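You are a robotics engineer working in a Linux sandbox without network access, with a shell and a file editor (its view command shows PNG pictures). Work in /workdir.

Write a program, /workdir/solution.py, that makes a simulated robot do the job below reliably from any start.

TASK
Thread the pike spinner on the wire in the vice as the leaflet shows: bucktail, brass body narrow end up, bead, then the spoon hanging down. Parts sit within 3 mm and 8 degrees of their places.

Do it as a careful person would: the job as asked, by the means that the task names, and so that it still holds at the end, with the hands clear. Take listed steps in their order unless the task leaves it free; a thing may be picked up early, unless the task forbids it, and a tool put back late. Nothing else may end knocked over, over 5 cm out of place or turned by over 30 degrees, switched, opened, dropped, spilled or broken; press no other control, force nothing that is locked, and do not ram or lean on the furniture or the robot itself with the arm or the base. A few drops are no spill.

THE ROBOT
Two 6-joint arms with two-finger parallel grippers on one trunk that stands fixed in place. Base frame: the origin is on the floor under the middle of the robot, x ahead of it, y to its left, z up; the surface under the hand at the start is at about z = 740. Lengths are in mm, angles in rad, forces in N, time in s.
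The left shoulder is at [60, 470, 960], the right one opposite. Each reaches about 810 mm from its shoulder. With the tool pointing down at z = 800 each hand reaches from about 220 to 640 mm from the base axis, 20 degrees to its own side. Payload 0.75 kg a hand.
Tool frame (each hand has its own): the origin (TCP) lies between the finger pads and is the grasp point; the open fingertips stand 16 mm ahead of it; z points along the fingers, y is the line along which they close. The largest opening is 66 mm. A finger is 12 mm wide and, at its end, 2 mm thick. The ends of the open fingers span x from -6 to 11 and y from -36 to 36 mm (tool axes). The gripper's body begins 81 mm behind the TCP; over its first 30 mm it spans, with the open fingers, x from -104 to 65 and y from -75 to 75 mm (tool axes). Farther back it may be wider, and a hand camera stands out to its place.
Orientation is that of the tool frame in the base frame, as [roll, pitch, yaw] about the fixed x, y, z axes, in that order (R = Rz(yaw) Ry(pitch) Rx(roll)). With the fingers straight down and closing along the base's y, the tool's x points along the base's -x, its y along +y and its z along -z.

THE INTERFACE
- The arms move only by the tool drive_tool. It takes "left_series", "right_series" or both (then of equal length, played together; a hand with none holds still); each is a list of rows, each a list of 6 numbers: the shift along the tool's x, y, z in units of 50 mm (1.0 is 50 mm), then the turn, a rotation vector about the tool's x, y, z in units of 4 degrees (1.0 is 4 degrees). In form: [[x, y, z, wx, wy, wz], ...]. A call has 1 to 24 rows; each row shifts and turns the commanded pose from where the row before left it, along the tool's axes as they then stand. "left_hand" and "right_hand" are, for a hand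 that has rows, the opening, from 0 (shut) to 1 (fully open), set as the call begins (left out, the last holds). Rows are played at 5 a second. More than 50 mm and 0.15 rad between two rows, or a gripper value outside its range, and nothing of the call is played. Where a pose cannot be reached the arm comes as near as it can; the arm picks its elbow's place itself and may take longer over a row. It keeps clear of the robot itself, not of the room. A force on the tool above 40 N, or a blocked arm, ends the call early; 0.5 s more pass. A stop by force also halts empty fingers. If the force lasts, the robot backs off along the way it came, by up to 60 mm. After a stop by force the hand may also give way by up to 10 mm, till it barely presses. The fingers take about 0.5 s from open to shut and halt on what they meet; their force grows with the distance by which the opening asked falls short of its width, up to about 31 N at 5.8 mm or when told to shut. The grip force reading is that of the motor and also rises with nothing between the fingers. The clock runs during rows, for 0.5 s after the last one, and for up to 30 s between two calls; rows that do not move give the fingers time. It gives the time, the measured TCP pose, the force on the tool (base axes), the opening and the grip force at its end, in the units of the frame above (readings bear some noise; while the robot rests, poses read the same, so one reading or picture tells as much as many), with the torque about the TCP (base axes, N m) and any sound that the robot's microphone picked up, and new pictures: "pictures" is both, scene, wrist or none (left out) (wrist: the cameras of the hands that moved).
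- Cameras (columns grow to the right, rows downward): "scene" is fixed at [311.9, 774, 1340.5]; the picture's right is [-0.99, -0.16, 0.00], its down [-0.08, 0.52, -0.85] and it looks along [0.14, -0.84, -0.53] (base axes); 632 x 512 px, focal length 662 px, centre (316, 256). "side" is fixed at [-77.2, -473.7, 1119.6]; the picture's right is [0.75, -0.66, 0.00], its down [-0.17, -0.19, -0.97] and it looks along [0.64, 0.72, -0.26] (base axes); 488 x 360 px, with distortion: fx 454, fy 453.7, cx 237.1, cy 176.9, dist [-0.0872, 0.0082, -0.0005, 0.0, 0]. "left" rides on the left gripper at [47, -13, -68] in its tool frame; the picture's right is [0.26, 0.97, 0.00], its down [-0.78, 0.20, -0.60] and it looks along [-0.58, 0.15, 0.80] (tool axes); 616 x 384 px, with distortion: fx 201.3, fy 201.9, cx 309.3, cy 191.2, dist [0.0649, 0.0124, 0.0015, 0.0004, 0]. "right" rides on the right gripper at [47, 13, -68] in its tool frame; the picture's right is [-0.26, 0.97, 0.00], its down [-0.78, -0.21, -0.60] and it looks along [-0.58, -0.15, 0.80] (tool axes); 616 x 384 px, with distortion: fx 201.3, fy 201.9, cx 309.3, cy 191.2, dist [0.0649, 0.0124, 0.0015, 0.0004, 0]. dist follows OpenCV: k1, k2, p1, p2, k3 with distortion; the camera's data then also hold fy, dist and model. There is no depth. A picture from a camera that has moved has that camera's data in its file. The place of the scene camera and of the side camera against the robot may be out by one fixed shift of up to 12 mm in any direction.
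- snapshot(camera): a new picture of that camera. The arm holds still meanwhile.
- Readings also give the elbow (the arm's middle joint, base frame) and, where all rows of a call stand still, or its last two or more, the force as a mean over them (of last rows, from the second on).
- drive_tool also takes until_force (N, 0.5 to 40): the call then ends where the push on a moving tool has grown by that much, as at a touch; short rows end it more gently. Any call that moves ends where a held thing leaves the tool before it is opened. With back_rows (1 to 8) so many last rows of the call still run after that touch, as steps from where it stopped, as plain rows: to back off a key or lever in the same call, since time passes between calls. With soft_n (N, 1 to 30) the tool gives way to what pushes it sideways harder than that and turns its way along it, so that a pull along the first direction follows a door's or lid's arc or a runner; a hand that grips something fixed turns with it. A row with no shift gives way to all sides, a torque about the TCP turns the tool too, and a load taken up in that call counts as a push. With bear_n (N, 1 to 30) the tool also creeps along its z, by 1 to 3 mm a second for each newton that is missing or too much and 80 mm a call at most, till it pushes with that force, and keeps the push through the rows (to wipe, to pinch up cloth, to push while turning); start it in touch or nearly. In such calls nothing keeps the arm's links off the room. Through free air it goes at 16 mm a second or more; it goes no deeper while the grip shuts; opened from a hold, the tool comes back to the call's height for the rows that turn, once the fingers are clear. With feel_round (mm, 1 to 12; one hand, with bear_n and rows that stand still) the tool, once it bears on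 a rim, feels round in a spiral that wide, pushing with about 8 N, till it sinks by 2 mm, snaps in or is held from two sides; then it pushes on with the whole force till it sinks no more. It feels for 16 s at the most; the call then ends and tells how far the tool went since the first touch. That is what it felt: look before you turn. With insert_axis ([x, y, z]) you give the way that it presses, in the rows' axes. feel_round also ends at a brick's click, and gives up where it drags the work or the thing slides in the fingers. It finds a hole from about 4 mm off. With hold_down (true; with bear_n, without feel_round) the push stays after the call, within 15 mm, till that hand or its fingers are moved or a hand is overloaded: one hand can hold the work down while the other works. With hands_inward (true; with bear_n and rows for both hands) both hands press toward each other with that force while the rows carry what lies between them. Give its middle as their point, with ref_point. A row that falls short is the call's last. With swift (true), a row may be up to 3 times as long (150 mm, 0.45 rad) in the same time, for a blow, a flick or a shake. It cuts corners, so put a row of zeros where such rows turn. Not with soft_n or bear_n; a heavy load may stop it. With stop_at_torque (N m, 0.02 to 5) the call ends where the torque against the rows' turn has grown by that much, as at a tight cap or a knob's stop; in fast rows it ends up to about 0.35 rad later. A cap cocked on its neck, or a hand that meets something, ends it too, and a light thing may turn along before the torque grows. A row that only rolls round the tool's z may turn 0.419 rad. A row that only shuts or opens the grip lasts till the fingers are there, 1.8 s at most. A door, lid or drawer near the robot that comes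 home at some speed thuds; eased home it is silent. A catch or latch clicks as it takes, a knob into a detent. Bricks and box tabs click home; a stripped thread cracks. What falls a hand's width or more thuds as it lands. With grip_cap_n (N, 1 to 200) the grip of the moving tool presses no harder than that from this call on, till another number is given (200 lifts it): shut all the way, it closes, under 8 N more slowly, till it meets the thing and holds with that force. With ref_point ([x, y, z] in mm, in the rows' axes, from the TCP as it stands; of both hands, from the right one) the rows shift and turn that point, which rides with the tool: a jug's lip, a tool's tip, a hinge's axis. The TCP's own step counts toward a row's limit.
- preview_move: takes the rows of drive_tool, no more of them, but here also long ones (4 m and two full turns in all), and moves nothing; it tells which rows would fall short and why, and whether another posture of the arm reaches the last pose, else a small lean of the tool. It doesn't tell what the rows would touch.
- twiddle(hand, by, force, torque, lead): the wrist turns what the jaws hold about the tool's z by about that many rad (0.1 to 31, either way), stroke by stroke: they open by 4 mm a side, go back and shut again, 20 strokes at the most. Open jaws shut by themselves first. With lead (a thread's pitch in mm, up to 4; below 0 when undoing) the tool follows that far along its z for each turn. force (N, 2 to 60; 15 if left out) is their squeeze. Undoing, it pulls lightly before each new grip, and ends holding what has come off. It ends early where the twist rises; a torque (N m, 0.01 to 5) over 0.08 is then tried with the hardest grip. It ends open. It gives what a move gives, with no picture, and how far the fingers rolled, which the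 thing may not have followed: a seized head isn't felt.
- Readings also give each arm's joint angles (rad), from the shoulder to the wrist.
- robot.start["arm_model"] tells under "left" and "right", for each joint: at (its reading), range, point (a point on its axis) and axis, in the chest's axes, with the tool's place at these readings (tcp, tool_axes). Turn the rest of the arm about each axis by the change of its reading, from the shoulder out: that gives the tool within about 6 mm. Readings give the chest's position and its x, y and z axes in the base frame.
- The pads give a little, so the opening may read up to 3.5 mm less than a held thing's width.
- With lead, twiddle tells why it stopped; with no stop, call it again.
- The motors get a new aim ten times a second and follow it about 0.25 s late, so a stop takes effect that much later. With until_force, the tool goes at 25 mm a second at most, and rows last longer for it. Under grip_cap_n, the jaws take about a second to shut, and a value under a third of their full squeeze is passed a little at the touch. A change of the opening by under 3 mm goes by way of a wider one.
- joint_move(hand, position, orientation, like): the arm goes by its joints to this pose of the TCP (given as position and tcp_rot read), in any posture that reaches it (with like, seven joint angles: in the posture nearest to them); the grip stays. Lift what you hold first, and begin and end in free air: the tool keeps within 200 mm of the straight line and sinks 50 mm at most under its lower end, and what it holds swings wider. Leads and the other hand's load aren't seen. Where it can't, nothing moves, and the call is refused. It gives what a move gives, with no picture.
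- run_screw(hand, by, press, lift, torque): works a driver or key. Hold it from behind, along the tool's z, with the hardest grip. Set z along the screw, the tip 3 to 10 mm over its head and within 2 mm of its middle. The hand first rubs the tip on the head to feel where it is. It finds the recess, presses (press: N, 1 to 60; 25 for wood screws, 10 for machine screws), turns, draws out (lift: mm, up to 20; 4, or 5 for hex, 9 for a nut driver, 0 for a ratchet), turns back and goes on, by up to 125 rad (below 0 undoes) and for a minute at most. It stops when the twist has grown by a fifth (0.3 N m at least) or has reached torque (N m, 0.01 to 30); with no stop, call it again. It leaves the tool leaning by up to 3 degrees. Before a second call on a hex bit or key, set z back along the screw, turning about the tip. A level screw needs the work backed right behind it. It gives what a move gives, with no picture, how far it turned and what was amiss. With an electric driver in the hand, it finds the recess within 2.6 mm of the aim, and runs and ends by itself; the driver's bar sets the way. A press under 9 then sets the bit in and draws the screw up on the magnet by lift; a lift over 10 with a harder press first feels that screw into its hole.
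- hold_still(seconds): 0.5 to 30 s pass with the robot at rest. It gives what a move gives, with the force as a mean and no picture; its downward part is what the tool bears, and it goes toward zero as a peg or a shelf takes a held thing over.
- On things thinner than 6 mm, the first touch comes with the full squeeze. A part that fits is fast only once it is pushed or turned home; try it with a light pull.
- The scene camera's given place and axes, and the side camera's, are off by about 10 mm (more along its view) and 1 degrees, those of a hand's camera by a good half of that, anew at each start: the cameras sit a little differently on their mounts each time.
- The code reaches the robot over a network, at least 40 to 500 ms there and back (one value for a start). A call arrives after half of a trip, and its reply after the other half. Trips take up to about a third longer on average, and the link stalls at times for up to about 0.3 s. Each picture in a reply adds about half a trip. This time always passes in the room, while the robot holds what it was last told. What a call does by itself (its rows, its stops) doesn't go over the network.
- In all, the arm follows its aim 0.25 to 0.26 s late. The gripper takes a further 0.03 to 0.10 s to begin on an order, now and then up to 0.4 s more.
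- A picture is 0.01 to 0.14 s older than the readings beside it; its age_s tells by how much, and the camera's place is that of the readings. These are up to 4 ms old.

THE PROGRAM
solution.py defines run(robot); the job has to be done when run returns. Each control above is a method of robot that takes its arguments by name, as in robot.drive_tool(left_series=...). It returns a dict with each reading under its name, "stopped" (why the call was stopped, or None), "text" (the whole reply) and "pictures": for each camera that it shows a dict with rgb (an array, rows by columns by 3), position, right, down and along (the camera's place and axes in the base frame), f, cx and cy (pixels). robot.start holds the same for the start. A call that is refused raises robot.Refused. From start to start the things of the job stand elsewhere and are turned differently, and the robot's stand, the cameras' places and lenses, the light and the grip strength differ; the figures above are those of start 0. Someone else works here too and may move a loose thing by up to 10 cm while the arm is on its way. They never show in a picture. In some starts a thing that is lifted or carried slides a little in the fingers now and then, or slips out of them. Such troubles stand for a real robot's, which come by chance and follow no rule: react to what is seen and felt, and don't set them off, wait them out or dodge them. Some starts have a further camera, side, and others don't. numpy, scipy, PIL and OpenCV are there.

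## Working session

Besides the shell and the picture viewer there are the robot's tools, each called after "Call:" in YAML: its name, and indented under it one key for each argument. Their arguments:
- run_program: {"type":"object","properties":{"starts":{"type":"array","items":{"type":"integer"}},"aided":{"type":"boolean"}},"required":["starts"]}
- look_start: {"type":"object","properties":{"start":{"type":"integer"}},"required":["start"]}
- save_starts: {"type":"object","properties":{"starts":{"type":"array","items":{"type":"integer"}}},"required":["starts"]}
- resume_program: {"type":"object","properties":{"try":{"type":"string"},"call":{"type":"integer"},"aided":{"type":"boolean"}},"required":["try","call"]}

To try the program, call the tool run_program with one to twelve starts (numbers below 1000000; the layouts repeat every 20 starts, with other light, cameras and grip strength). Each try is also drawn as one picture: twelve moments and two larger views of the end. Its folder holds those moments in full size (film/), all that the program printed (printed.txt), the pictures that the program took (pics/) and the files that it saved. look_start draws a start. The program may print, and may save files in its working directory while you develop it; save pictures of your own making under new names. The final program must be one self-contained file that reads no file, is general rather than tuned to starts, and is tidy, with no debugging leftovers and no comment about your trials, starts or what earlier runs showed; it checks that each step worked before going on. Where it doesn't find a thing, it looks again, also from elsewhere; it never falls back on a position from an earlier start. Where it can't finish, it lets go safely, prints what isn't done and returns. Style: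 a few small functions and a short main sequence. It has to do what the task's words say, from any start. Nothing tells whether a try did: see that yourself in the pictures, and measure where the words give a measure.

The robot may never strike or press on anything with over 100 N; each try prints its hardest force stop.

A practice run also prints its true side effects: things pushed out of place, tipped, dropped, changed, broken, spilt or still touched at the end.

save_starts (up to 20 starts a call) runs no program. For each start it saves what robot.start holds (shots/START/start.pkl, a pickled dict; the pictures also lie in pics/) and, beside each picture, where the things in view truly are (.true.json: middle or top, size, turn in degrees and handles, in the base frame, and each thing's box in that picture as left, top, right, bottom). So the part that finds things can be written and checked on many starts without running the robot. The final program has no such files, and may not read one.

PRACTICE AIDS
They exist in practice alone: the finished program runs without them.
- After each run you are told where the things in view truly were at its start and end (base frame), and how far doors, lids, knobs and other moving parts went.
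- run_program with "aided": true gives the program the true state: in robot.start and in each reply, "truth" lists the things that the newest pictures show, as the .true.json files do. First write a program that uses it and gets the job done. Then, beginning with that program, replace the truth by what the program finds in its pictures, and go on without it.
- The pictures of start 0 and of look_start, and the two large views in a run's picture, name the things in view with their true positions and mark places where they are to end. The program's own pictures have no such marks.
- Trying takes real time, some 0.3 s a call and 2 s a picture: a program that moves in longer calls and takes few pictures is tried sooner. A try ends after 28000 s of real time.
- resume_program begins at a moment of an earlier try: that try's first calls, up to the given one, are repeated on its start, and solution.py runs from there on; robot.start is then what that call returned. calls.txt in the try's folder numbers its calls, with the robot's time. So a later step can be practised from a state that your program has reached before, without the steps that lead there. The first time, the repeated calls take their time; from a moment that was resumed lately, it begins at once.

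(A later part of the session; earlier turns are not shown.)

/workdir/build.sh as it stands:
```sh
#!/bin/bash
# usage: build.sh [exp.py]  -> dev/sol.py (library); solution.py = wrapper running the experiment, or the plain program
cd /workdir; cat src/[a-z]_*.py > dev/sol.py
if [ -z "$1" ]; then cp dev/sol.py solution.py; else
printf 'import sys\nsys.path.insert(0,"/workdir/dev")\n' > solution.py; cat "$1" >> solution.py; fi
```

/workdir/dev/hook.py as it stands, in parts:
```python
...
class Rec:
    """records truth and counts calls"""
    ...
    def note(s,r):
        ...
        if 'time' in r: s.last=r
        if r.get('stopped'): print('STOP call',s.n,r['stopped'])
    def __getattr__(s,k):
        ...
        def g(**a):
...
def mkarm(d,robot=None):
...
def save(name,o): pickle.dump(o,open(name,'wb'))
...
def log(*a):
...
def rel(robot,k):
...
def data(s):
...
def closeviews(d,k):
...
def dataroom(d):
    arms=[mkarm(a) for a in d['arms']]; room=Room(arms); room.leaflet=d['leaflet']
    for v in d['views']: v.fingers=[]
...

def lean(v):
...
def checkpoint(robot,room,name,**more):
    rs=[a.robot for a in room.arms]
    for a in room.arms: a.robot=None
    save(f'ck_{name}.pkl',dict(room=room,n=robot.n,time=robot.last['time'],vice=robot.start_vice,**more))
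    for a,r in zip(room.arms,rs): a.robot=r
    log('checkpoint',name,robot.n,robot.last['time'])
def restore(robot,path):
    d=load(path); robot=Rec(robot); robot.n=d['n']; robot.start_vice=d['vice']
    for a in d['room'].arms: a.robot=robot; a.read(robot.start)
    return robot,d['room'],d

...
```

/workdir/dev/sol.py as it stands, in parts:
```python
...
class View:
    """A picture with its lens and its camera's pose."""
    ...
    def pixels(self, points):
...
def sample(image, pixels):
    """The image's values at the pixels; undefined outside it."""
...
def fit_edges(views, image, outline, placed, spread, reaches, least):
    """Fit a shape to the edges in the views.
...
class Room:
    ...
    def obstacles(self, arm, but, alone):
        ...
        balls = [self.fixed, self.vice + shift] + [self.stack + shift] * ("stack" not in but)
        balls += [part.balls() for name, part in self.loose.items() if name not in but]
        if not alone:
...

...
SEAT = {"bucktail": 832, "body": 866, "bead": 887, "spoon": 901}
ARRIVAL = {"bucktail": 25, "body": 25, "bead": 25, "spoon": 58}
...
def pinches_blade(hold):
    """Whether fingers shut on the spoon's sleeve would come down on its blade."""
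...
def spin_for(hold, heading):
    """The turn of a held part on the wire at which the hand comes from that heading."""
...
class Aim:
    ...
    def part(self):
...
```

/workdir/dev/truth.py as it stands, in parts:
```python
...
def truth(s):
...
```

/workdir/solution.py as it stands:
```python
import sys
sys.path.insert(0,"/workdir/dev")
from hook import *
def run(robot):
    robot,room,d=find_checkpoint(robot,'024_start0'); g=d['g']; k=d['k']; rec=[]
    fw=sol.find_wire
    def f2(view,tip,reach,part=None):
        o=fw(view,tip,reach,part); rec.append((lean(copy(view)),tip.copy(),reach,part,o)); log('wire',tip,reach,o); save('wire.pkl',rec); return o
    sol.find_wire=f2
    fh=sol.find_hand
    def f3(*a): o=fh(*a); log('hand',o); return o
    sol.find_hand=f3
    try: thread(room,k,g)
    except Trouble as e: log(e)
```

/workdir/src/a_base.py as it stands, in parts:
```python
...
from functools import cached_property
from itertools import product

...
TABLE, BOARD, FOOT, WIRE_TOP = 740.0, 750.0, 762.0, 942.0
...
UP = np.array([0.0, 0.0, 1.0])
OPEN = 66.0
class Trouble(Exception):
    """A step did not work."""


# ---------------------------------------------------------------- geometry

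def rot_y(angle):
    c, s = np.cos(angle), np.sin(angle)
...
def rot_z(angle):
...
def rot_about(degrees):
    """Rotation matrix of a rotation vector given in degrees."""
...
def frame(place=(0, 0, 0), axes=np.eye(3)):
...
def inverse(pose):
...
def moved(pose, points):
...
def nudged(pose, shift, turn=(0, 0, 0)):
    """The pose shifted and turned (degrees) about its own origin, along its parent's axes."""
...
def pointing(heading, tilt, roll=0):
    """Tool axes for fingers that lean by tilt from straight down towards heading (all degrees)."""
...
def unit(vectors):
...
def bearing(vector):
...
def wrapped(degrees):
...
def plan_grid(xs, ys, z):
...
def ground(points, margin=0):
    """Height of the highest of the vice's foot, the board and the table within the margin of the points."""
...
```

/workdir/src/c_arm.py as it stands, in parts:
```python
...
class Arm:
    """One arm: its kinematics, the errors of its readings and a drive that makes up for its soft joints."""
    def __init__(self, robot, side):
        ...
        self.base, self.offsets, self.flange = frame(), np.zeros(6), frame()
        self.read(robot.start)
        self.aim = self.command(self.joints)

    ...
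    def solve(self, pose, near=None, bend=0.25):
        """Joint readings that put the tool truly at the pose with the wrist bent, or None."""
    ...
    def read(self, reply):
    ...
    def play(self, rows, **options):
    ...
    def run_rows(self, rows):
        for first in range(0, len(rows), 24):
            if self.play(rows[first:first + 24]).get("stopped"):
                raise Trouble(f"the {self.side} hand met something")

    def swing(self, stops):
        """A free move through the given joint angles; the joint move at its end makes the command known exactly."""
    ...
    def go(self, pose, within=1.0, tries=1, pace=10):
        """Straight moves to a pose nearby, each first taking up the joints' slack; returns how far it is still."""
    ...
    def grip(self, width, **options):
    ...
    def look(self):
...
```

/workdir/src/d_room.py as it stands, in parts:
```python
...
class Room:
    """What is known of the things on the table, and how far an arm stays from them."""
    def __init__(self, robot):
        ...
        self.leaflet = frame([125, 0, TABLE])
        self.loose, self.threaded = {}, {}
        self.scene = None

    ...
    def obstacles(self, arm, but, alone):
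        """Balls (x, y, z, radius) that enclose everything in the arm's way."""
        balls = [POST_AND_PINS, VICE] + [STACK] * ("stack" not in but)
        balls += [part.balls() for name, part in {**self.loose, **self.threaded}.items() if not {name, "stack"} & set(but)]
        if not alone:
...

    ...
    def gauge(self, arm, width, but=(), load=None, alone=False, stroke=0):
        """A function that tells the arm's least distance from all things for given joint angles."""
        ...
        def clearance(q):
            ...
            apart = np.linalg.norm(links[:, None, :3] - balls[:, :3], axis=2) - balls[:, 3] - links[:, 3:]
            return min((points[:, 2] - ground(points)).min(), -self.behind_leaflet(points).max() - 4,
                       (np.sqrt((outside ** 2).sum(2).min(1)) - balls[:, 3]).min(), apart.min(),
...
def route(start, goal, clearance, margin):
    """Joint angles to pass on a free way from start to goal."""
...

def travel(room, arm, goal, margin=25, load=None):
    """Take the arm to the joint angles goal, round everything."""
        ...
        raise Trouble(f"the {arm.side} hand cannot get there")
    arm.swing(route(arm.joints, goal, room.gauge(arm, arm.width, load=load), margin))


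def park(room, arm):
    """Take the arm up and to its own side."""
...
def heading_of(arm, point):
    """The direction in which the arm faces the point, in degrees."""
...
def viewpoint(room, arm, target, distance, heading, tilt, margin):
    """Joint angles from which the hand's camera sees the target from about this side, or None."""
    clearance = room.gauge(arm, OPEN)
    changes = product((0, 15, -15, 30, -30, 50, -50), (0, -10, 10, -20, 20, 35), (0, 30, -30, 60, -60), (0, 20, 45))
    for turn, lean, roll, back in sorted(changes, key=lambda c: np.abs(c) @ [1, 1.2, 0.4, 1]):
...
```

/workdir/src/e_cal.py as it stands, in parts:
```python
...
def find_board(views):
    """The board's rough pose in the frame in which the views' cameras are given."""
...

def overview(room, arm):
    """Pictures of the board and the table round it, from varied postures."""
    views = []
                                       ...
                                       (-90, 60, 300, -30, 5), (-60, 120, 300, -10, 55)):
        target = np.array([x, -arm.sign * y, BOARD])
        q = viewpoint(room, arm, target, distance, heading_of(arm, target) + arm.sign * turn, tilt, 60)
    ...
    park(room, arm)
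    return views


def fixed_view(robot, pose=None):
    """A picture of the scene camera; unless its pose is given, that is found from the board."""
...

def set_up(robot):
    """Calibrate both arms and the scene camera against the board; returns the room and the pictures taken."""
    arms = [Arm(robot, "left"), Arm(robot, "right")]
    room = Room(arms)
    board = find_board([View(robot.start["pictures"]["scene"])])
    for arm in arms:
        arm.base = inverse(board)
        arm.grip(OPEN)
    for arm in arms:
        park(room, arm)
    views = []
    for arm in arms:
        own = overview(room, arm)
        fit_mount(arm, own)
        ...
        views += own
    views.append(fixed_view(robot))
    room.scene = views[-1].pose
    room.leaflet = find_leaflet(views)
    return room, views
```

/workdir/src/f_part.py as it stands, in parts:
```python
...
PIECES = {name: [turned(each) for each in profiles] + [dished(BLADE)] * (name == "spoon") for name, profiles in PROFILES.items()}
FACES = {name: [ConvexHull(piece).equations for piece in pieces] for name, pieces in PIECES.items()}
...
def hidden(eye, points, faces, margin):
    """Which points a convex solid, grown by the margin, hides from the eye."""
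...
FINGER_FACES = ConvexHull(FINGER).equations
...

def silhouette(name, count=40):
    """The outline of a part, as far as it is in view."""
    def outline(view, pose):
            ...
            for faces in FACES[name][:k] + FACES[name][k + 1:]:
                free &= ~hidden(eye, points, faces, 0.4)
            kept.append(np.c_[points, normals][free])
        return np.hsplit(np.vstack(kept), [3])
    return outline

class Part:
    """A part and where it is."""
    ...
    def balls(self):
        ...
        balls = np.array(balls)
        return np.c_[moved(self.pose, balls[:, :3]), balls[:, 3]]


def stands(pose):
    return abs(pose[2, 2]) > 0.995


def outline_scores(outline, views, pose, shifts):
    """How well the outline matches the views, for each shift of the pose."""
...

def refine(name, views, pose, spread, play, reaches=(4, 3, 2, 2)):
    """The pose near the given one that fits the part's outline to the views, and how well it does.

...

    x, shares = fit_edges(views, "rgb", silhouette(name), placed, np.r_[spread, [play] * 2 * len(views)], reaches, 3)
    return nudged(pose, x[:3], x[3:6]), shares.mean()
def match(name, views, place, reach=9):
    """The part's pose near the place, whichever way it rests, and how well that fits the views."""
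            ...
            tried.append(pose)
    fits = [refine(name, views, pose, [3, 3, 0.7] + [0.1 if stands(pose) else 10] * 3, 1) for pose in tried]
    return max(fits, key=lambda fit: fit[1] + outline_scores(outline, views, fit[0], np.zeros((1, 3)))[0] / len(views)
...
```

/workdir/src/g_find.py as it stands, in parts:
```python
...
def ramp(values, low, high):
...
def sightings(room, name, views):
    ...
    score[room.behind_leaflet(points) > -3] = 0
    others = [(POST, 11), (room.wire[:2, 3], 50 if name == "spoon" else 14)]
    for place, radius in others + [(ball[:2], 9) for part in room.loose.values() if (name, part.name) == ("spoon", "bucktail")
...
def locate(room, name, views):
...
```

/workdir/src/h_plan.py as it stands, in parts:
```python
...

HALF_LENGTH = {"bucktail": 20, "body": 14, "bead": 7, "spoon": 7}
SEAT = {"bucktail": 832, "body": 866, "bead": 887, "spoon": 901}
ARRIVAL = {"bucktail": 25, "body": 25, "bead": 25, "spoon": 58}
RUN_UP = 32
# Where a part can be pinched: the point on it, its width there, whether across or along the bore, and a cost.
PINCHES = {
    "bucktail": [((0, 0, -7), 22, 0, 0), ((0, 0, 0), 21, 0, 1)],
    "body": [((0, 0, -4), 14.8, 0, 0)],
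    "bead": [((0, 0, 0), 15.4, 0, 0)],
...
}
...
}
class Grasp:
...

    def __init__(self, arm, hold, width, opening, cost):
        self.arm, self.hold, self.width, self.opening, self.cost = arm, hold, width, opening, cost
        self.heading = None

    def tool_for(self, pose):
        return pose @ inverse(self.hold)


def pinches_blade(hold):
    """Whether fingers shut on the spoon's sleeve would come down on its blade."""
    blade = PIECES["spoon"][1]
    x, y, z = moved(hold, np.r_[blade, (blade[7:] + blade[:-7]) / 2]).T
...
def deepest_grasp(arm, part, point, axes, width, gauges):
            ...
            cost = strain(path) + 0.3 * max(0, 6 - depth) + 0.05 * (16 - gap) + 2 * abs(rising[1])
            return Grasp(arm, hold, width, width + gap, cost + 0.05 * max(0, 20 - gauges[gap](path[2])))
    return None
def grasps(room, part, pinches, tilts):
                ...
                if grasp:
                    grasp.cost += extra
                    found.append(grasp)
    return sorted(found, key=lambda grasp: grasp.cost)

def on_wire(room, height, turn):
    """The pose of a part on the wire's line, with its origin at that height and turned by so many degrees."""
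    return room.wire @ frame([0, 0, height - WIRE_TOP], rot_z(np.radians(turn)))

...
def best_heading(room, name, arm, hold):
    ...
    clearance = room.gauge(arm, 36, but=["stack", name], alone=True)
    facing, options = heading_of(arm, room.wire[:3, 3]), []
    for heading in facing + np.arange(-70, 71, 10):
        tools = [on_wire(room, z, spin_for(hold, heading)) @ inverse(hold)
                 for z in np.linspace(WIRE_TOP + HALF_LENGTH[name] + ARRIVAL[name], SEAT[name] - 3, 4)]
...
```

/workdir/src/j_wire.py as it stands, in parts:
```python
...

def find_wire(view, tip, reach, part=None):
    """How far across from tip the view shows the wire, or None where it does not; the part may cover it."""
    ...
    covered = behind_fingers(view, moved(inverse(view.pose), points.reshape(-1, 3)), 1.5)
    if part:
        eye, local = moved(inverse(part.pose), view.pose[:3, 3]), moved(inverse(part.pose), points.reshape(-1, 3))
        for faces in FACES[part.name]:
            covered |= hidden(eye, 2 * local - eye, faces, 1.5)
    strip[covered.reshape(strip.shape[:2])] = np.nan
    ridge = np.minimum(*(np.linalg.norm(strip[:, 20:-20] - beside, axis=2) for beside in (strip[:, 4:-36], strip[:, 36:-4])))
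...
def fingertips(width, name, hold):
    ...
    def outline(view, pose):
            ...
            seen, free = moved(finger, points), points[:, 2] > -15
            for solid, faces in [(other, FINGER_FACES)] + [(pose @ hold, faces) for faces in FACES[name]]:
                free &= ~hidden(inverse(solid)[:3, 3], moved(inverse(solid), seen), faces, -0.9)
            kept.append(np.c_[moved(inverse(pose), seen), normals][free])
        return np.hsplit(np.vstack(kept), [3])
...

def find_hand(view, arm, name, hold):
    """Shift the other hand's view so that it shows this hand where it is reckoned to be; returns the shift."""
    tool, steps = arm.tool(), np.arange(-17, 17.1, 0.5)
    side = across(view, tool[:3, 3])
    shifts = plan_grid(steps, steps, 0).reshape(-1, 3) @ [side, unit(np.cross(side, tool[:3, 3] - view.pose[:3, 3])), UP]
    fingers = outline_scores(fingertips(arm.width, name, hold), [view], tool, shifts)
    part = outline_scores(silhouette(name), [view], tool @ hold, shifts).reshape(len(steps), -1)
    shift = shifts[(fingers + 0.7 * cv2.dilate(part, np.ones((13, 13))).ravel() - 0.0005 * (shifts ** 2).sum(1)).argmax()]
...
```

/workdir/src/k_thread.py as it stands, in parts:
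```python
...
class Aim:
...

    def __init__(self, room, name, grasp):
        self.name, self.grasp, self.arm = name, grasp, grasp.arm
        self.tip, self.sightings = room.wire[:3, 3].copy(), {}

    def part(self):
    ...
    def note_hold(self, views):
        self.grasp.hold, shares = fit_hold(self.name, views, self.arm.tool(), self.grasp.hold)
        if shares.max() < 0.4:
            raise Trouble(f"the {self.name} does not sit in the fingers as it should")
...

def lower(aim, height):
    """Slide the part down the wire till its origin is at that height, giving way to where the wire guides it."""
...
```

```bash
cd /workdir && python - <<'E'
def sub(p,old,new):
    s=open(p).read(); assert s.count(old)==1,(p,old,s.count(old)); open(p,'w').write(s.replace(old,new))
sub('src/d_room.py','self.loose, self.threaded = {}, {}','self.loose, self.balks = {}, []')
sub('src/d_room.py','for name, part in {**self.loose, **self.threaded}.items() if not {name, "stack"} & set(but)]','for name, part in self.loose.items() if name not in but]')
sub('src/d_room.py','(points[:, 2] - ground(points)).min()','(points[:, 2] - ground(points, 3)).min()')
sub('src/d_room.py','''def travel(room, arm, goal, margin=25, load=None):''','''def travel(room, arm, goal, margin=25):''')
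sub('src/d_room.py','''    arm.swing(route(arm.joints, goal, room.gauge(arm, arm.width, load=load), margin))''','''    load = Part(arm.held.name, arm.held.hold).balls() if arm.held else None
    arm.swing(route(arm.joints, goal, room.gauge(arm, arm.width, load=load), margin))''')
sub('src/d_room.py','''    clearance = room.gauge(arm, OPEN)
    changes''','''    clearance = room.gauge(arm, OPEN)
    changes''')
sub('src/c_arm.py','''        self.read(robot.start)
''','''        self.held = None
        self.read(robot.start)
''')
sub('src/e_cal.py','''    arms = [Arm(robot, "left"), Arm(robot, "right")]
    room = Room(arms)
    board = find_board([View(robot.start["pictures"]["scene"])])
    for arm in arms:
        arm.base = inverse(board)
        arm.grip(OPEN)
    for arm in arms:
        park(room, arm)
    views = []
    for arm in arms:
''','''    board = find_board([View(room.robot.start["pictures"]["scene"])])
    for arm in room.arms:
        arm.base = inverse(board)
        arm.grip(OPEN)
    for arm in room.arms:
        park(room, arm)
    views = []
    for arm in room.arms:
''')
sub('src/e_cal.py','''def set_up(robot):
    """Calibrate both arms and the scene camera against the board; returns the room and the pictures taken."""''','''def calibrate(room):
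    """Calibrate both arms and the scene camera against the board; returns the pictures taken."""''')
sub('src/e_cal.py','fixed_view(robot))','fixed_view(room.robot))')
sub('src/e_cal.py','return room, views','return views')
sub('src/e_cal.py','''def overview(room, arm):
    """Pictures of the board and the table round it, from varied postures."""''','''def overview(room, arm, ahead=0, outward=0):
    """Pictures of the board and the table round it, or of a place so far off, from varied postures."""''')
sub('src/e_cal.py','np.array([x, -arm.sign * y, BOARD])','np.array([x + ahead, -arm.sign * (y + outward), BOARD])')
sub('src/g_find.py','(room.wire[:2, 3], 50 if name == "spoon" else 14)','((0, 0), 50 if name == "spoon" else 14)')
sub('src/f_part.py','''def silhouette(name, count=40):
    """The outline of a part, as far as it is in view."""''','''def silhouette(name, count=40, others=()):
    """The outline of a part, as far as neither the fingers nor the other parts hide it."""''')
sub('src/f_part.py','''                free &= ~hidden(eye, points, faces, 0.4)
''','''                free &= ~hidden(eye, points, faces, 0.4)
            for other in others:
                free &= ~other.hides(view.pose[:3, 3], moved(view.pose @ pose, points), 0.8)
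''')
sub('src/f_part.py','''        return np.c_[moved(self.pose, balls[:, :3]), balls[:, 3]]
''','''        return np.c_[moved(self.pose, balls[:, :3]), balls[:, 3]]

    def hides(self, eye, points, margin):
        """Which points it hides from the eye, when grown by the margin."""
        eye, points = moved(inverse(self.pose), eye), moved(inverse(self.pose), points)
        return np.any([hidden(eye, points, faces, margin) for faces in FACES[self.name]], axis=0)
''')
sub('src/f_part.py','def refine(name, views, pose, spread, play, reaches=(4, 3, 2, 2)):','def refine(outline, views, pose, spread, play, reaches=(4, 3, 2, 2)):')
sub('src/f_part.py',"""fits the part's outline to the views, and how well it does.""","""fits the outline to the views, and how well it does.""")
sub('src/f_part.py','fit_edges(views, "rgb", silhouette(name), placed,','fit_edges(views, "rgb", outline, placed,')
sub('src/f_part.py','fits = [refine(name, views,','fits = [refine(silhouette(name), views,')
sub('src/j_wire.py','''def find_wire(view, tip, reach, part=None):''','''def find_wire(view, tip, reach, part):''')
sub('src/j_wire.py','''    if part:
        eye, local = moved(inverse(part.pose), view.pose[:3, 3]), moved(inverse(part.pose), points.reshape(-1, 3))
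        for faces in FACES[part.name]:
            covered |= hidden(eye, 2 * local - eye, faces, 1.5)
''','''    covered |= part.hides(view.pose[:3, 3], 2 * points.reshape(-1, 3) - view.pose[:3, 3], 1.5)
''')
sub('src/j_wire.py','''            for solid, faces in [(other, FINGER_FACES)] + [(pose @ hold, faces) for faces in FACES[name]]:
                free &= ~hidden(inverse(solid)[:3, 3], moved(inverse(solid), seen), faces, -0.9)
''','''            free &= ~hidden(inverse(other)[:3, 3], moved(inverse(other), seen), FINGER_FACES, -0.9)
            free &= ~Part(name, pose @ hold).hides(np.zeros(3), seen, -0.9)
''')
sub('src/j_wire.py','''def find_hand(view, arm, name, hold):
    """Shift the other hand's view so that it shows this hand where it is reckoned to be; returns the shift."""
    tool, steps = arm.tool(), np.arange(-17, 17.1, 0.5)
    side = across(view, tool[:3, 3])
    shifts = plan_grid(steps, steps, 0).reshape(-1, 3) @ [side, unit(np.cross(side, tool[:3, 3] - view.pose[:3, 3])), UP]
''','''def find_hand(view, arm, name, hold):
    """Shift the other hand's view so that it shows this hand where it is reckoned to be; returns the shift."""
    tool = arm.tool()
    shifts = sideways(view, tool[:3, 3], 17)
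''')
sub('src/j_wire.py','''tool @ hold, shifts).reshape(len(steps), -1)''','''tool @ hold, shifts).reshape(int(len(shifts) ** 0.5), -1)''')
sub('src/j_wire.py','''def find_wire(''','''def sideways(view, point, reach):
    """A square grid of shifts at right angles to the view's line of sight to the point."""
    side, steps = across(view, point), np.arange(-reach, reach + 0.1, 0.5)
    return plan_grid(steps, steps, 0).reshape(-1, 3) @ [side, unit(np.cross(side, point - view.pose[:3, 3])), UP]


def find_wire(''')
s=open('src/j_wire.py').read(); open('src/j_wire.py','w').write(s.rstrip('\n')+'\n\n\n')

# ---- plan
sub('src/h_plan.py','''HALF_LENGTH =''','''ORDER = ["bucktail", "body", "bead", "spoon"]
HALF_LENGTH =''')
sub('src/h_plan.py','''RUN_UP = 32
''','''RUN_UP = 32
SPOTS = sorted(product((-72, -30, 15), (-165, -120, -75, 75, 120, 165)), key=lambda spot: spot[0] + abs(abs(spot[1]) - 115))
''')
sub('src/h_plan.py','''    def __init__(self, arm, hold, width, opening, cost):
        self.arm, self.hold, self.width, self.opening, self.cost = arm, hold, width, opening, cost
        self.heading = None
''','''    def __init__(self, part, arm, hold, width, opening, cost):
        self.name, self.rest = part.name, part.pose
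        self.arm, self.hold, self.width, self.opening, self.cost = arm, hold, width, opening, cost
        self.heading = None
''')
sub('src/h_plan.py','''        return pose @ inverse(self.hold)
''','''        return pose @ inverse(self.hold)

    def holds(self):
        """Whether the fingers stand as far apart as the part would keep them."""
        return abs(self.arm.width - self.width + 1.5) < 3.5
''')
sub('src/h_plan.py','return Grasp(arm, hold,','return Grasp(part, arm, hold,')
sub('src/h_plan.py','''                    grasp.cost += extra
''','''                    tool = grasp.tool_for(part.pose)
                    grasp.cost += extra + 2 * sum(np.abs((tool - balk) * [40, 40, 40, 1]).max() < 15 for balk in room.balks)
''')
sub('src/h_plan.py','''def on_wire(room, height, turn):''','''def on_wire(height, turn=0):''')
sub('src/h_plan.py','room.wire @ frame([0, 0, height - WIRE_TOP], rot_z','frame(height * UP, rot_z')
sub('src/h_plan.py','heading_of(arm, room.wire[:3, 3]), []','heading_of(arm, UP), []')
sub('src/h_plan.py','on_wire(room, z,','on_wire(z,')
s=open('src/h_plan.py').read()
s+='''def resting_places(room, grasp):
    """Poses on free spots of the board in which the hand can leave the part lying as it did (on its side, if upside down)."""
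    clearance = room.gauge(grasp.arm, grasp.width + 9, but=[grasp.name], alone=True)
    others, hinge = room.obstacles(grasp.arm, [grasp.name], True), grasp.tool_for(grasp.rest)[:3, 1]
    for spot in SPOTS:
        options = []
        for tip, turn in product((0,) if grasp.rest[2, 2] > -0.7 else (90, -90), np.radians(range(0, 360, 20))):
            axes = rot_z(turn) @ rot_about(tip * hinge) @ grasp.rest[:3, :3]
            points = np.vstack(PIECES[grasp.name]) @ axes.T
            pose = frame([*(spot - points.mean(0)[:2]), BOARD - points[:, 2].min()], axes)
            path = follow(grasp.arm, way_in(grasp.tool_for(pose)))
            balls = Part(grasp.name, pose).balls()
            apart = np.linalg.norm(balls[:, None, :3] - others[:, :3], axis=2) - balls[:, 3:] - others[:, 3]
            if path is not None and apart.min() > 14 and clearance(path[0]) > -1 and clearance(path[2]) > 6:
                options.append((strain(path), pose))
        yield from sorted(options, key=lambda option: option[0])[:1 if stands(grasp.rest) else None]


def relay(room, part):
    """A grasp, and a pose to carry the part to, from which it is best taken for threading; None if there is none."""
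    carrying = grasps(room, part, PINCHES[part.name] + CARRYING_PINCHES[part.name], range(-180, 180, 12))
    options = []
    for grasp in carrying[:12:3]:
        for cost, pose in islice(resting_places(room, grasp), 24):
            onward = threading_grasp(room, Part(part.name, pose))
            if onward:
                options.append((grasp.cost + cost + onward.cost, grasp, pose))
                if cost + onward.cost < 1.2:
                    break
        if options:
            return min(options, key=lambda option: option[0])[1:]
    return None


'''
open('src/h_plan.py','w').write(s)
sub('src/a_base.py','from itertools import product','from itertools import islice, product')
E
cat > src/i_pick.py <<'E'
# ---------------------------------------------------------------- looking for a part

def survey(room, views, names):
    """Note where the named parts are, from pictures of the whole table."""
    for name in names:
        pose, fit = locate(room, name, views)
        if fit > 0.5:
            room.loose[name] = Part(name, pose)


def only(room, arm):
    """Clear the table for this arm and open its fingers."""
    park(room, room.other(arm))
    if arm.width < OPEN - 3:
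        arm.grip(OPEN)


def look_from(room, arm, target, sides, distance=140):
    """Pictures of the target from about these headings and tilts, as far as the hand gets there."""
    views = []
    for heading, tilt in sides:
        q = viewpoint(room, arm, target, distance, heading, tilt, 15)
        if q is not None:
            travel(room, arm, q, 20)
            views.append(arm.look())
    return views


def bore_scores(view, centre, axes):
    """For each direction, how clearly the view shows the bead's bore along it; negative where it should and does not."""
    centre = refine(silhouette("bead"), [view], frame(centre), [1, 1, 1, 0.1, 0.1, 0.1], 0.01)[0][:3, 3]
    eye, side = unit(view.pose[:3, 3] - centre), across(view, centre)
    angles, facing = np.linspace(0, 2 * np.pi, 12, endpoint=False), axes @ eye
    mouths = centre + 6.3 * (np.sign(facing)[:, None] * axes)[:, None]
    rings = mouths + 2.6 * (np.outer(np.cos(angles), side) + np.outer(np.sin(angles), np.cross(eye, side)))
    red = np.log(view.rgb[..., 0] + 10)
    darkness = np.quantile(sample(red, view.pixels(rings)), 0.25, axis=1) - sample(red, view.pixels(mouths))[:, 0]
    return (np.clip(np.nan_to_num(darkness), 0, 1) - 0.2) * ramp(np.abs(facing), 0.4, 0.7)


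def find_bore(room, arm, centre, views):
    """The bead's pose, from these pictures and from more along the likeliest line of its bore."""
    axes = np.array([pointing(heading, 180 - tilt)[:, 2] for tilt in range(0, 91, 3)
                     for heading in np.linspace(0, 360, int(120 * np.sin(np.radians(tilt))) + 1, endpoint=False)])
    axes *= np.where(axes @ [-1, 0, 1] < 0, -1, 1)[:, None]
    scores, tried = sum(bore_scores(view, centre, axes) for view in views), 0
    for _ in range(5):
        axis = axes[(scores - tried).argmax()]
        if scores.max() > 0.75:
            break
        tried = tried + 0.3 * (np.abs(axes @ axis) > 0.9)
        for view in look_from(room, arm, centre, [(bearing(-axis) + turn, 55) for turn in (-20, 20)]):
            scores = scores + bore_scores(view, centre, axes)
    axis = axes[scores.argmax()]
    return frame(centre, np.eye(3) if axis[2] > 0.96 else rot_z(np.radians(bearing(axis))) @ rot_y(np.arccos(axis[2])))


def inspect(room, part):
    """Look at the part from nearby and correct its pose; returns the arm that did, or None if the part is not there."""
    plan, target = threading_grasp(room, part), moved(part.pose, [4, 0, -10] if part.name == "spoon" else [0, 0, 0])
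    first = plan.arm if plan else room.arms[int(target[1] < room.arms[0].base[1, 3])]
    for arm in (first, room.other(first)):
        only(room, arm)
        views = look_from(room, arm, target, [(heading_of(arm, target) + turn, tilt) for turn, tilt in ((-40, 38), (40, 38), (0, 12))])
        if views:
            pose, fit = match(part.name, views, part.pose[:3, 3])
            if fit < 0.6:
                return None
            part.pose = find_bore(room, arm, pose[:3, 3], views) if part.name == "bead" else pose
            return arm
    return None


def find(room, name):
    """The part as it lies now and the arm that saw it; where it is gone, the table is searched for it."""
    for ahead, outward in ((0, 0), (-70, 130), (90, 100), (0, None)):
        arm = name in room.loose and inspect(room, room.loose[name])
        if arm:
            return room.loose[name], arm
        room.loose.pop(name, None)
        if outward is not None:
            views = []
            for arm in room.arms:
                only(room, arm)
                views += overview(room, arm, ahead, outward)
            survey(room, views + [fixed_view(room.robot, room.scene)], ORDER[ORDER.index(name):])
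    raise Lost(f"the {name} is not to be found")


# ---------------------------------------------------------------- picking up and setting down

def recheck(arm, part, reach):
    """Correct the part's pose by a picture from where the hand is; it has to be there still."""
    view, outline = arm.look(), silhouette(part.name)
    shifts = sideways(view, part.pose[:3, 3], reach)
    shift = shifts[(outline_scores(outline, [view], part.pose, shifts) - 0.01 * np.linalg.norm(shifts, axis=1)).argmax()]
    turn = 0.1 if stands(part.pose) or part.name == "bead" else 2
    pose, fit = refine(outline, [view], nudged(part.pose, shift), [0.3, 0.3, 0.3, turn, turn, turn], 0.01, (3, 2))
    if fit < 0.4:
        raise Trouble(f"the {part.name} is not where it was")
    part.pose = pose


def pick(room, part, grasp):
    """Take the part and lift it; grasp.hold then tells how it sits in the hand."""
    arm = grasp.arm
    only(room, arm)
    room.balks.append(grasp.tool_for(part.pose))
    travel(room, arm, follow(arm, way_in(grasp.tool_for(part.pose)))[2], 15)
    recheck(arm, part, 6)
    arm.grip(grasp.opening)
    arm.go(way_in(grasp.tool_for(part.pose))[2])
    arm.go(grasp.tool_for(part.pose) @ frame([0, 0, -8]), within=1.5, tries=2)
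    recheck(arm, part, 1.5)
    if np.linalg.norm(arm.go(grasp.tool_for(part.pose), within=1, tries=4, pace=4)) > 3:
        raise Trouble(f"the fingers do not get round the {part.name}")
    grasp.hold = inverse(arm.tool()) @ part.pose
    arm.grip(grasp.width + 4)
    arm.grip(0)
    if not grasp.holds():
        raise Trouble(f"the {part.name} is not between the fingers")
    arm.held, tool = grasp, arm.tool()
    del room.loose[part.name], room.balks[-1]
    for pose in (nudged(tool, 14 * UP), nudged(tool @ frame([0, 0, -RUN_UP]), 14 * UP)):
        arm.go(pose)


def let_go(arm):
    """Open the fingers a little and draw them back."""
    tool, width, arm.held = arm.tool(), arm.width, None
    arm.grip(width + 4.5)
    arm.grip(width + 11)
    arm.go(tool @ frame([0, 0, -RUN_UP]))


def set_down(room, grasp, pose):
    """Leave the held part on the board in that pose."""
    arm = grasp.arm
    travel(room, arm, arm.solve(nudged(grasp.tool_for(pose), 35 * UP), bend=0.05), 15)
    arm.go(nudged(grasp.tool_for(pose), 6 * UP))
    arm.go(nudged(grasp.tool_for(pose), -2.5 * UP), pace=2)
    room.loose[grasp.name] = Part(grasp.name, pose)
    let_go(arm)


E
python - <<'E'
def sub(p,old,new):
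    s=open(p).read(); assert s.count(old)==1,(p,old,s.count(old)); open(p,'w').write(s.replace(old,new))
sub('/workdir/src/a_base.py','''    """A step did not work."""
''','''    """A step did not work."""


class Lost(Trouble):
    """A step cannot work, however often it is tried."""
''')
E
```

```text
(no output)
```

```bash
cd /workdir && python - <<'E'
def sub(p,old,new):
    s=open(p).read(); assert s.count(old)==1,(p,old,s.count(old)); open(p,'w').write(s.replace(old,new))
sub('src/c_arm.py','''            if self.play(rows[first:first + 24]).get("stopped"):
                raise Trouble(f"the {self.side} hand met something")''','''            reason = self.play(rows[first:first + 24]).get("stopped")
            if reason:
                raise Trouble(f"the {self.side} hand stopped: {reason}")''')
sub('src/k_thread.py','''    def __init__(self, room, name, grasp):
        self.name, self.grasp, self.arm = name, grasp, grasp.arm
        self.tip, self.sightings = room.wire[:3, 3].copy(), {}
''','''    def __init__(self, grasp):
        self.name, self.grasp, self.arm = grasp.name, grasp, grasp.arm
        self.tip, self.sightings = WIRE_TOP * UP, {}
''')
sub('src/k_thread.py','''        if shares.max() < 0.4:''','''        if shares.max() < 0.4 or not self.grasp.holds():''')
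s=open('src/k_thread.py').read()
s=s[:s.index('def lower(')]+'''def lower(aim):
    """Slide the part down the wire till just above its seat, giving way to where the wire guides it."""
    bottom = SEAT[aim.name] + 2 - HALF_LENGTH[aim.name] - WIRE_TOP
    for gap in np.linspace(aim.mouth()[2], bottom, int((aim.mouth()[2] - bottom) / 18) + 2)[1:]:
        aim.tip[:2] += 0.4 * aim.mouth()[:2]
        if aim.arm.go(aim.tool(gap), pace=4)[2] < -9:
            break


def thread(room, grasp):
    """Take the held part over the wire's tip and down to its seat."""
    arm, aim = grasp.arm, Aim(grasp)
    watcher = room.other(arm)
    travel(room, arm, arm.solve(aim.tool(ARRIVAL[grasp.name]), bend=0.1), 20)
    aim.sight_alone()
    arm.go(aim.tool(16))
    travel(room, watcher, viewpoint(room, watcher, aim.tip + 5 * UP, 140, grasp.heading + 90 * watcher.sign, 85, 20), 20)
    aim.sight(watcher)
    for ahead, left in ((0, 0), (0, 0), (1.7, 0), (-1.7, 0), (0, 1.7), (0, -1.7)):
        arm.go(aim.tool(10))
        aim.sight(watcher)
        if slip_on(aim, watcher, rot_z(np.radians(grasp.heading))[:2, :2] @ [ahead, left]):
            park(room, watcher)
            return lower(aim)
        arm.go(nudged(arm.tool(), (8 - aim.mouth()[2]) * UP), pace=5)
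    raise Trouble(f"the {grasp.name} does not go on the wire")


'''
open('src/k_thread.py','w').write(s)
sub('src/i_pick.py','''    only(room, arm)
    room.balks''','''    only(room, arm)
    room.balks''')
E
cat > src/l_turn.py <<'E'
# ---------------------------------------------------------------- the parts on the wire

BLADE_WAY = -90


def parts_below(name):
    return [Part(each, on_wire(SEAT[each])) for each in ORDER[:ORDER.index(name)]]


def align(view, parts):
    """Shift the view so that it shows the parts where they are reckoned to be; returns the shift."""
    shifts = sideways(view, parts[-1].pose[:3, 3], 11)
    scores = sum(outline_scores(silhouette(part.name), [view], part.pose, shifts) for part in parts)
    shift = shifts[(scores - 0.0005 * (shifts ** 2).sum(1)).argmax()]
    view.pose = nudged(view.pose, -shift)
    return shift


def fit_on_seat(name, views):
    """The pose on its seat that fits the part best to the views, and how well it does."""
    below, poses, spread = parts_below(name), [on_wire(SEAT[name])], [0.7, 0.7, 0.7, 1, 1, 1]
    for view in views:
        align(view, below or [Part(name, poses[0])])
    if name == "spoon":
        poses, spread = [on_wire(SEAT[name], turn) @ frame(axes=rot_y(0.12)) for turn in range(0, 360, 5)], [0.5, 0.5, 0.5, 2, 2, 8]
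    outline, shifts = silhouette(name, 60, below), np.array(list(product((-1, 0, 1), repeat=3)))
    pose = max(poses, key=lambda pose: outline_scores(outline, views, pose, shifts).max())
    return refine(outline, views, pose, spread, 0.4, (3, 2, 2))


def on_seat(room, name):
    """The part's pose if the hands' cameras show it on its seat, or else None."""
    views = []
    for arm in sorted(room.arms, key=lambda arm: np.linalg.norm(arm.tool()[:2, 3])):
        only(room, arm)
        views += look_from(room, arm, (SEAT[name] - 15) * UP, [(heading_of(arm, UP) + 20 * arm.sign, 80)], 130)
    pose, fit = fit_on_seat(name, views)
    return pose if fit > 0.45 else None


def turns_for(room, grasp, yaw):
    """The yaws through which a hand that holds the spoon on the wire gets its blade nearest to its place."""
    clearance = room.gauge(grasp.arm, 26, but=["stack", "spoon"], alone=True)

    def free(turn):
        tools = [grasp.tool_for(on_wire(SEAT["spoon"], turn + margin)) for margin in (-3, 3)]
        path = follow(grasp.arm, tools + [tools[1] @ frame([0, 0, -RUN_UP])])
        return path is not None and clearance(path[0]) > 8

    error = wrapped(BLADE_WAY - yaw)
    options = [list(takewhile(free, np.linspace(yaw, yaw + turn, int(abs(turn) / 8) + 2)))
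               for turn in (error, error - 360 * np.sign(error))]
    return min(options, key=lambda turns: abs(wrapped(BLADE_WAY - turns[-1])) + len(turns) / 10 if turns else 999)


def swivel(grasp, turns):
    """Turn the held spoon about the wire, giving way to it."""
    centre = (grasp.arm.tool() @ grasp.hold)[:3, 3]
    for turn in turns[1:]:
        centre[:2] -= 0.4 * grasp.arm.go(grasp.tool_for(frame(centre, rot_z(np.radians(turn)))), pace=6)[:2]


def sleeve_grasp(room, yaw):
    """The grasp on the threaded spoon's sleeve that turns it best, and the yaws it passes."""
    options, spoon = [], Part("spoon", on_wire(SEAT["spoon"], yaw))
    for arm, tilt, side, askew in product(room.arms, (40, 55, 70, 85), (0, 180), range(-30, 31, 10)):
        axes = pointing(side + askew, tilt)
        grasp = Grasp(spoon, arm, inverse(frame(2 * UP - axes @ [3.2, 0, 11], axes)), 9.2, 26, abs(askew) / 8 + abs(tilt - 60) / 15)
        turns = [] if pinches_blade(grasp.hold) else turns_for(room, grasp, yaw)
        if len(turns) > 1:
            options.append((abs(wrapped(BLADE_WAY - turns[-1])) + grasp.cost, grasp, turns))
    if not options:
        raise Lost("no hand gets at the spoon to turn it")
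    return min(options, key=lambda option: option[0])[1:]


def turn_spoon(room, yaw):
    """Pinch the threaded spoon's sleeve and turn the blade towards its place."""
    grasp, turns = sleeve_grasp(room, yaw)
    arm, tool, back = grasp.arm, grasp.tool_for(grasp.rest), frame([0, 0, -RUN_UP])
    only(room, arm)
    travel(room, arm, arm.solve(tool @ back, bend=0.1), 15)
    seen = nudged(tool, align(arm.look(), parts_below("spoon")))
    arm.grip(grasp.opening)
    arm.go(seen @ back)
    arm.go(seen @ frame([0, 0, -10]), within=1.5, tries=2)
    arm.go(nudged(tool, align(arm.look(), parts_below("spoon"))), tries=3, pace=4)
    arm.grip(grasp.width + 4)
    arm.grip(0)
    if grasp.holds():
        swivel(grasp, turns)
    let_go(arm)


E
cat > src/m_main.py <<'E'
# ---------------------------------------------------------------- the job

def recover(room):
    """Set down what a hand still holds and take both hands clear."""
    for arm in sorted(room.arms, key=lambda arm: bool(arm.held)):
        grasp = arm.held
        with suppress(Trouble):
            if grasp and grasp.holds():
                place = (arm.tool() @ grasp.hold)[:3, 3]
                if np.linalg.norm(place[:2]) < 30 and place[2] > SEAT[grasp.name] - 10:
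                    arm.go(nudged(arm.tool(), (WIRE_TOP + HALF_LENGTH[grasp.name] + ARRIVAL[grasp.name] - place[2]) * UP), pace=5)
                for _, pose in islice(resting_places(room, grasp), 1):
                    set_down(room, grasp, pose)
            elif room.gauge(arm, arm.width)(arm.joints) < 15:
                let_go(arm)
            else:
                arm.held = None
        park(room, arm)


def attempt(room, name, patience):
    """Thread the part or, if it lies awkwardly, carry it to where it can be taken for that."""
    part, arm = find(room, name)
    grasp = threading_grasp(room, part, arm)
    detour = (grasp is None or grasp.cost > patience) and relay(room, part)
    if detour:
        pick(room, part, detour[0])
        set_down(room, *detour)
    elif grasp:
        pick(room, part, grasp)
        thread(room, grasp)
        if name == "spoon":
            swivel(grasp, turns_for(room, grasp, spin_for(grasp.hold, grasp.heading)))
        let_go(grasp.arm)
    else:
        raise Lost(f"the {name} lies where no hand can take it")


def put_on(room, name):
    """Get the part onto its seat on the wire; returns its pose there."""
    for patience in np.arange(2.5, 7, 0.5):
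        try:
            attempt(room, name, patience)
        except Lost:
            raise
        except Trouble as trouble:
            print(f"Trying again: {trouble}.")
            recover(room)
        pose = None if name in room.loose else on_seat(room, name)
        if pose is not None:
            return pose
    raise Lost(f"the {name} did not go on the wire")


def set_blade(room, pose):
    """Turn the threaded spoon till its blade hangs on the side that the leaflet shows."""
    for _ in range(8):
        if pose is None:
            raise Lost("the spoon is not to be seen on its seat")
        room.loose["spoon"], yaw = Part("spoon", pose), bearing(pose[:3, 0])
        if abs(wrapped(yaw - BLADE_WAY)) < 4:
            return
        try:
            turn_spoon(room, yaw)
        except Trouble as trouble:
            print(f"Trying again: {trouble}.")
            recover(room)
        pose = on_seat(room, "spoon")
    raise Lost("the spoon does not stay turned as it should")


def run(robot):
    room, steps = Room(robot), [f"threading the {name}" for name in ORDER] + ["turning the blade to the right"]
    try:
        survey(room, calibrate(room), ORDER)
        for name in ORDER:
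            pose = put_on(room, name)
            steps.pop(0)
        set_blade(room, pose)
        print("The spinner is threaded.")
    except (Trouble, robot.Refused) as trouble:
        print(f"Not done: {', '.join(steps)}; {trouble}.")
    with suppress(Trouble, robot.Refused):
        recover(room)
E
sed -i 's/from itertools import islice, product/from itertools import islice, product, takewhile/' src/a_base.py
python - <<'E'
p='/workdir/dev/hook.py'; s=open(p).read()
s=s.replace("""arms=[mkarm(a) for a in d['arms']]; room=Room(arms); room.leaflet=d['leaflet']""","""arms=[mkarm(a) for a in d['arms']]; room=Room.__new__(Room); room.arms=arms; room.loose={}; room.balks=[]; room.leaflet=d['leaflet']
    for a in arms: a.held=None""")
s=s.replace("""    for a in room.arms: a.robot=None
""","""    for a in room.arms: a.robot=None
    room.robot=None
""").replace("""    for a,r in zip(room.arms,rs): a.robot=r
""","""    for a,r in zip(room.arms,rs): a.robot=room.robot=r
""").replace("for a in d['room'].arms: a.robot=robot;","for a in d['room'].arms: a.robot=d['room'].robot=robot;")
open(p,'w').write(s)
E
./build.sh dev/x2.py; cat dev/par.sh; cat > dev/t19.py <<'E'
from hook import *
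import sys
for s in map(int,sys.argv[1:]):
    d=data(s); room=dataroom(d)
    for k in ORDER:
        V=closeviews(d,k); pose,q=match(k,V,d['truth'][k]['p'] if k!='spoon' else locate(room,k,d['views'])[0][:3,3])
        if k=='bead':
            sol.look_from=lambda *a:(print('  more',a[3]),[])[1]
            pose=find_bore(room,None,pose[:3,3],V)
        room.loose[k]=Part(k,pose)
    out=[]
    for k in ORDER:
        part=room.loose[k]; t=time.time(); g=threading_grasp(room,part); o=f'{k} '+(f'{g.arm.side[0]} {g.cost:.1f}' if g else '-')
        if k=='bead': o+=f' t{angles(part.pose)[1]:.0f}'
        if g is None or g.cost>2.5:
            r=relay(room,part)
            if r: g2=threading_grasp(room,Part(k,r[1])); o+=f' [relay {r[0].arm.side[0]} w{r[0].width} {r[0].cost:.1f} to {r[1][:2,3].round()} {g2.cost:.1f} {time.time()-t:.0f}s]'
            else: o+=' [NO RELAY]'
        out.append(o); del room.loose[k]
    print(s,' | '.join(out),flush=True)
E
cd dev; (python t19.py 0 1 2 3 4 5 6 7 8 9 > /tmp/a.txt 2>&1 & python t19.py 10 11 12 13 14 15 16 17 18 19 > /tmp/b.txt 2>&1; wait; cat /tmp/a.txt /tmp/b.txt)
```

```text
export OMP_NUM_THREADS=1 OPENBLAS_NUM_THREADS=1; (python3 $1 0 1 2 3 4 5 6 7 8 9 > /tmp/a.txt 2>&1 &  python3 $1 10 11 12 13 14 15 16 17 18 19 > /tmp/b.txt 2>&1; wait); cat /tmp/a.txt /tmp/b.txt
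0 bucktail l 0.6 | body r 0.3 | bead l 0.4 t0 | spoon r 3.7 [relay r w9.2 0.3 to [-57. -73.] 2.3 5s]
1 bucktail l 1.9 | body l 0.7 | bead - t0 [relay r w15.4 0.0 to [ -72. -120.] 0.9 12s] | spoon - [relay r w9.2 0.1 to [-58. -71.] 1.9 3s]
2 bucktail l 0.7 | body r 0.3 | bead l 0.7 t0 | spoon r 0.1
3 bucktail r 0.5 | body r 0.4 | bead l 0.3 t0 | spoon r 1.0
4 bucktail l 0.6 | body l 1.0 | bead r 0.3 t0 | spoon l 0.3
5 bucktail l 0.6 | body r 0.0 | bead r 0.7 t0 | spoon l 1.0
  more [(np.float64(-75.75221238938055), 55), (np.float64(-35.752212389380546), 55)]
  more [(np.float64(-118.87323943661971), 55), (np.float64(-78.87323943661971), 55)]
  more [(np.float64(-75.55555555555554), 55), (np.float64(-35.55555555555554), 55)]
  more [(np.float64(-157.64705882352942), 55), (np.float64(-117.64705882352942), 55)]
  more [(np.float64(-6.153846153846153), 55), (np.float64(33.84615384615385), 55)]
6 bucktail l 0.8 | body l 0.7 | bead r 1.3 t69 | spoon l 1.9
7 bucktail l 0.7 | body - [relay r w14.8 0.1 to [ -72. -120.] 0.7 6s] | bead l 0.7 t0 | spoon r 1.9
8 bucktail l 0.5 | body l 0.4 | bead l 0.6 t0 | spoon l 1.9
9 bucktail r 0.6 | body r 0.3 | bead r 1.6 t0 | spoon l 0.0
10 bucktail r 0.4 | body - [relay l w14.8 0.7 to [-71. 120.] 0.0 7s] | bead l 0.4 t0 | spoon r 3.3 [relay r w9.2 0.1 to [-58. -79.] 1.7 5s]
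11 bucktail l 0.8 | body l 0.7 | bead l 1.2 t0 | spoon l 0.2
12 bucktail l 0.6 | body l 0.3 | bead r 0.6 t0 | spoon - [relay l w26 2.2 to [-57. 121.] 0.7 4s]
13 bucktail r 0.5 | body l 0.5 | bead l 0.8 t0 | spoon r 1.3
14 bucktail l 0.7 | body l 0.6 | bead l 1.5 t0 | spoon l 0.8
15 bucktail l 0.6 | body l 0.4 | bead r 0.8 t0 | spoon l 1.0
16 bucktail l 0.2 | body l 0.3 | bead r 0.9 t0 | spoon r 1.6
17 bucktail l 0.7 | body l 0.7 | bead l 1.0 t0 | spoon r 0.9
  more [(np.float64(92.27722772277228), 55), (np.float64(132.2772277227723), 55)]
  more [(np.float64(-55.64356435643568), 55), (np.float64(-15.643564356435682), 55)]
  more [(np.float64(-20.0), 55), (np.float64(20.0), 55)]
  more [(np.float64(66.08695652173911), 55), (np.float64(106.08695652173911), 55)]
  more [(np.float64(-52.99999999999999), 55), (np.float64(-12.999999999999993), 55)]
18 bucktail - [relay r w22 0.3 to [-72. 119.] 0.2 7s] | body r 0.3 | bead l 0.5 t57 | spoon r 0.8
19 bucktail l 0.7 | body l 0.9 | bead l 0.9 t0 | spoon l 0.7
```

```bash
cd /workdir && cat > dev/trace.py <<'E'
from hook import *
import traceback
S={}
def true(k):
    r=S['robot']
    if k not in r.truth or r.start_vice is None: return ''
    t=r.truth[k]; return f"true {rel(r,k)} y{t['yaw']:.0f} t{t['tilt']}"
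def pp(T): return f'{T[:3,3].round(1)} {angles(T)}'
def dump(kind,o):
    n=S['robot'].n; save(f'd_{kind}_{n}.pkl',o)
def slimv(v):
    v=lean(copy(v)); v.rgb=v.rgb.astype(np.float16); return v
def wrap(name,after=None,before=None,owner=sol):
    f=getattr(owner,name); f=getattr(f,'orig',f)
    def g(*a,**k):
        if before: before(*a,**k)
        o=f(*a,**k)
        if after: after(o,*a,**k)
        return o
    g.orig=f; setattr(owner,name,g)
def L(*a): log(S['robot'].n,*a)
def install(robot):
    S['robot']=robot
    wrap('attempt',before=lambda room,name,p: checkpoint(robot,room,f'{robot.n}',k=name))
    wrap('turn_spoon',before=lambda room,yaw: checkpoint(robot,room,f'{robot.n}',k='turn',yaw=yaw))
    wrap('survey',lambda o,room,v,names: L('survey',{k:room.loose[k].pose[:3,3].round() for k in room.loose}))
    def m(o,name,views,place,reach=9):
        if traceback.extract_stack()[-3].name=='inspect':
            L('match',name,len(views),round(o[1],2),pp(o[0]),true(name))
            if o[1]<.7: dump('match',(name,[slimv(v) for v in views],place,o))
    wrap('match',m)
    def fb(o,room,arm,c,views): L('bore',pp(o))
    wrap('find_bore',fb)
    wrap('relay',lambda o,room,part: L('relay',o and (o[0].arm.side,o[0].width,pp(o[1]))))
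    wrap('pick',lambda o,room,part,g: L('  picked w',g.arm.width,'hold',g.hold[:3,3]),lambda room,part,g: L('pick',g.name,g.arm.side,round(g.cost,1),'hold',g.hold[:3,3],g.hold[:3,2],'heading',g.heading and round(g.heading)))
    wrap('set_down',lambda o,room,g,pose: L('set down',pp(pose)))
    wrap('sight',lambda o,a,w: L('    sight tip',a.tip.round(1),'mouth',a.mouth().round(1),'hold',a.grasp.hold[:3,3].round(1),a.grasp.hold[:3,2],true(a.name)),owner=Aim)
    wrap('lower',lambda o,a: L('  lowered',(a.part().pose[:3,3]-a.tip+[0,0,942]).round(1),robot.last[a.arm.side+'_ft_force']))
    wrap('swivel',lambda o,g,t: L('  swivel',g.arm.side,np.round(t[:1]+t[-1:]),'w',g.arm.width,'at',pp(g.arm.tool()@g.hold),'yaw',round(bearing((g.arm.tool()@g.hold)[:3,0]))))
    wrap('sleeve_grasp',lambda o,room,yaw: L('sleeve',o[0].arm.side,o[0].hold[:3,2],round(bearing(inverse(o[0].hold)[:3,2]))))
    def al(o,v,parts):
        if traceback.extract_stack()[-3].name=='turn_spoon': L('    align',o.round(1))
    wrap('align',al)
    def seat(o,name,views):
        L('seat',name,len(views),round(o[1],2),pp(o[0]),'yaw',round(bearing(o[0][:3,0])),true(name),'vice',true('vice')); dump('seat',(name,[slimv(v) for v in views],o,robot.truth.get(name)))
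    wrap('fit_on_seat',seat)
    def pr(*a): L('PRINT',*a); builtins.print(robot.n,*[str(x)[:110] for x in a])
    sol.print=pr
def traced(robot):
    robot=Rec(robot); robot.start_vice=robot.truth['vice']['centre'] if 'vice' in robot.truth else None
    install(robot); return robot
E
cat > dev/x6.py <<'E'
from trace import *
def run(robot): sol.run(traced(robot))
E
mv dev/trace.py dev/tracer.py; sed -i 's/from trace import/from tracer import/' dev/x6.py; sed -i "s/        if r.get('stopped'): print('STOP call',s.n,r\['stopped'\])/        if r.get('stopped'): log(s.n,'STOP',r['stopped'])/" dev/hook.py; ./build.sh dev/x6.py; python -c "import solution"; python -m pyflakes dev/sol.py 2>&1 | head; df -h /workdir | tail -1; cd dev; python -c "
from hook import *
d=data(6); print(d['truth']['bead'],d['t0']['bead'])"
```

```text
python3.13: No module named pyflakes
/dev/vda        252G  3.1G   79G   4% /
{'name': 'red bead', 'centre': [352.0, 25.0, 747.0], 'size': [16.0, 15.0, 14.0], 'yaw': 105.0, 'tilt': 0, 'foot_top_z': [740.0, 754.0], 'p': array([-168., -125.,  747.])} {'name': 'red bead', 'centre': [383.0, -41.0, 747.0], 'size': [16.0, 15.0, 14.0], 'yaw': 105.0, 'tilt': 0, 'foot_top_z': [740.0, 754.0], 'box': [203, 185, 210, 193], 'p': array([-137., -191.,  747.])}
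```

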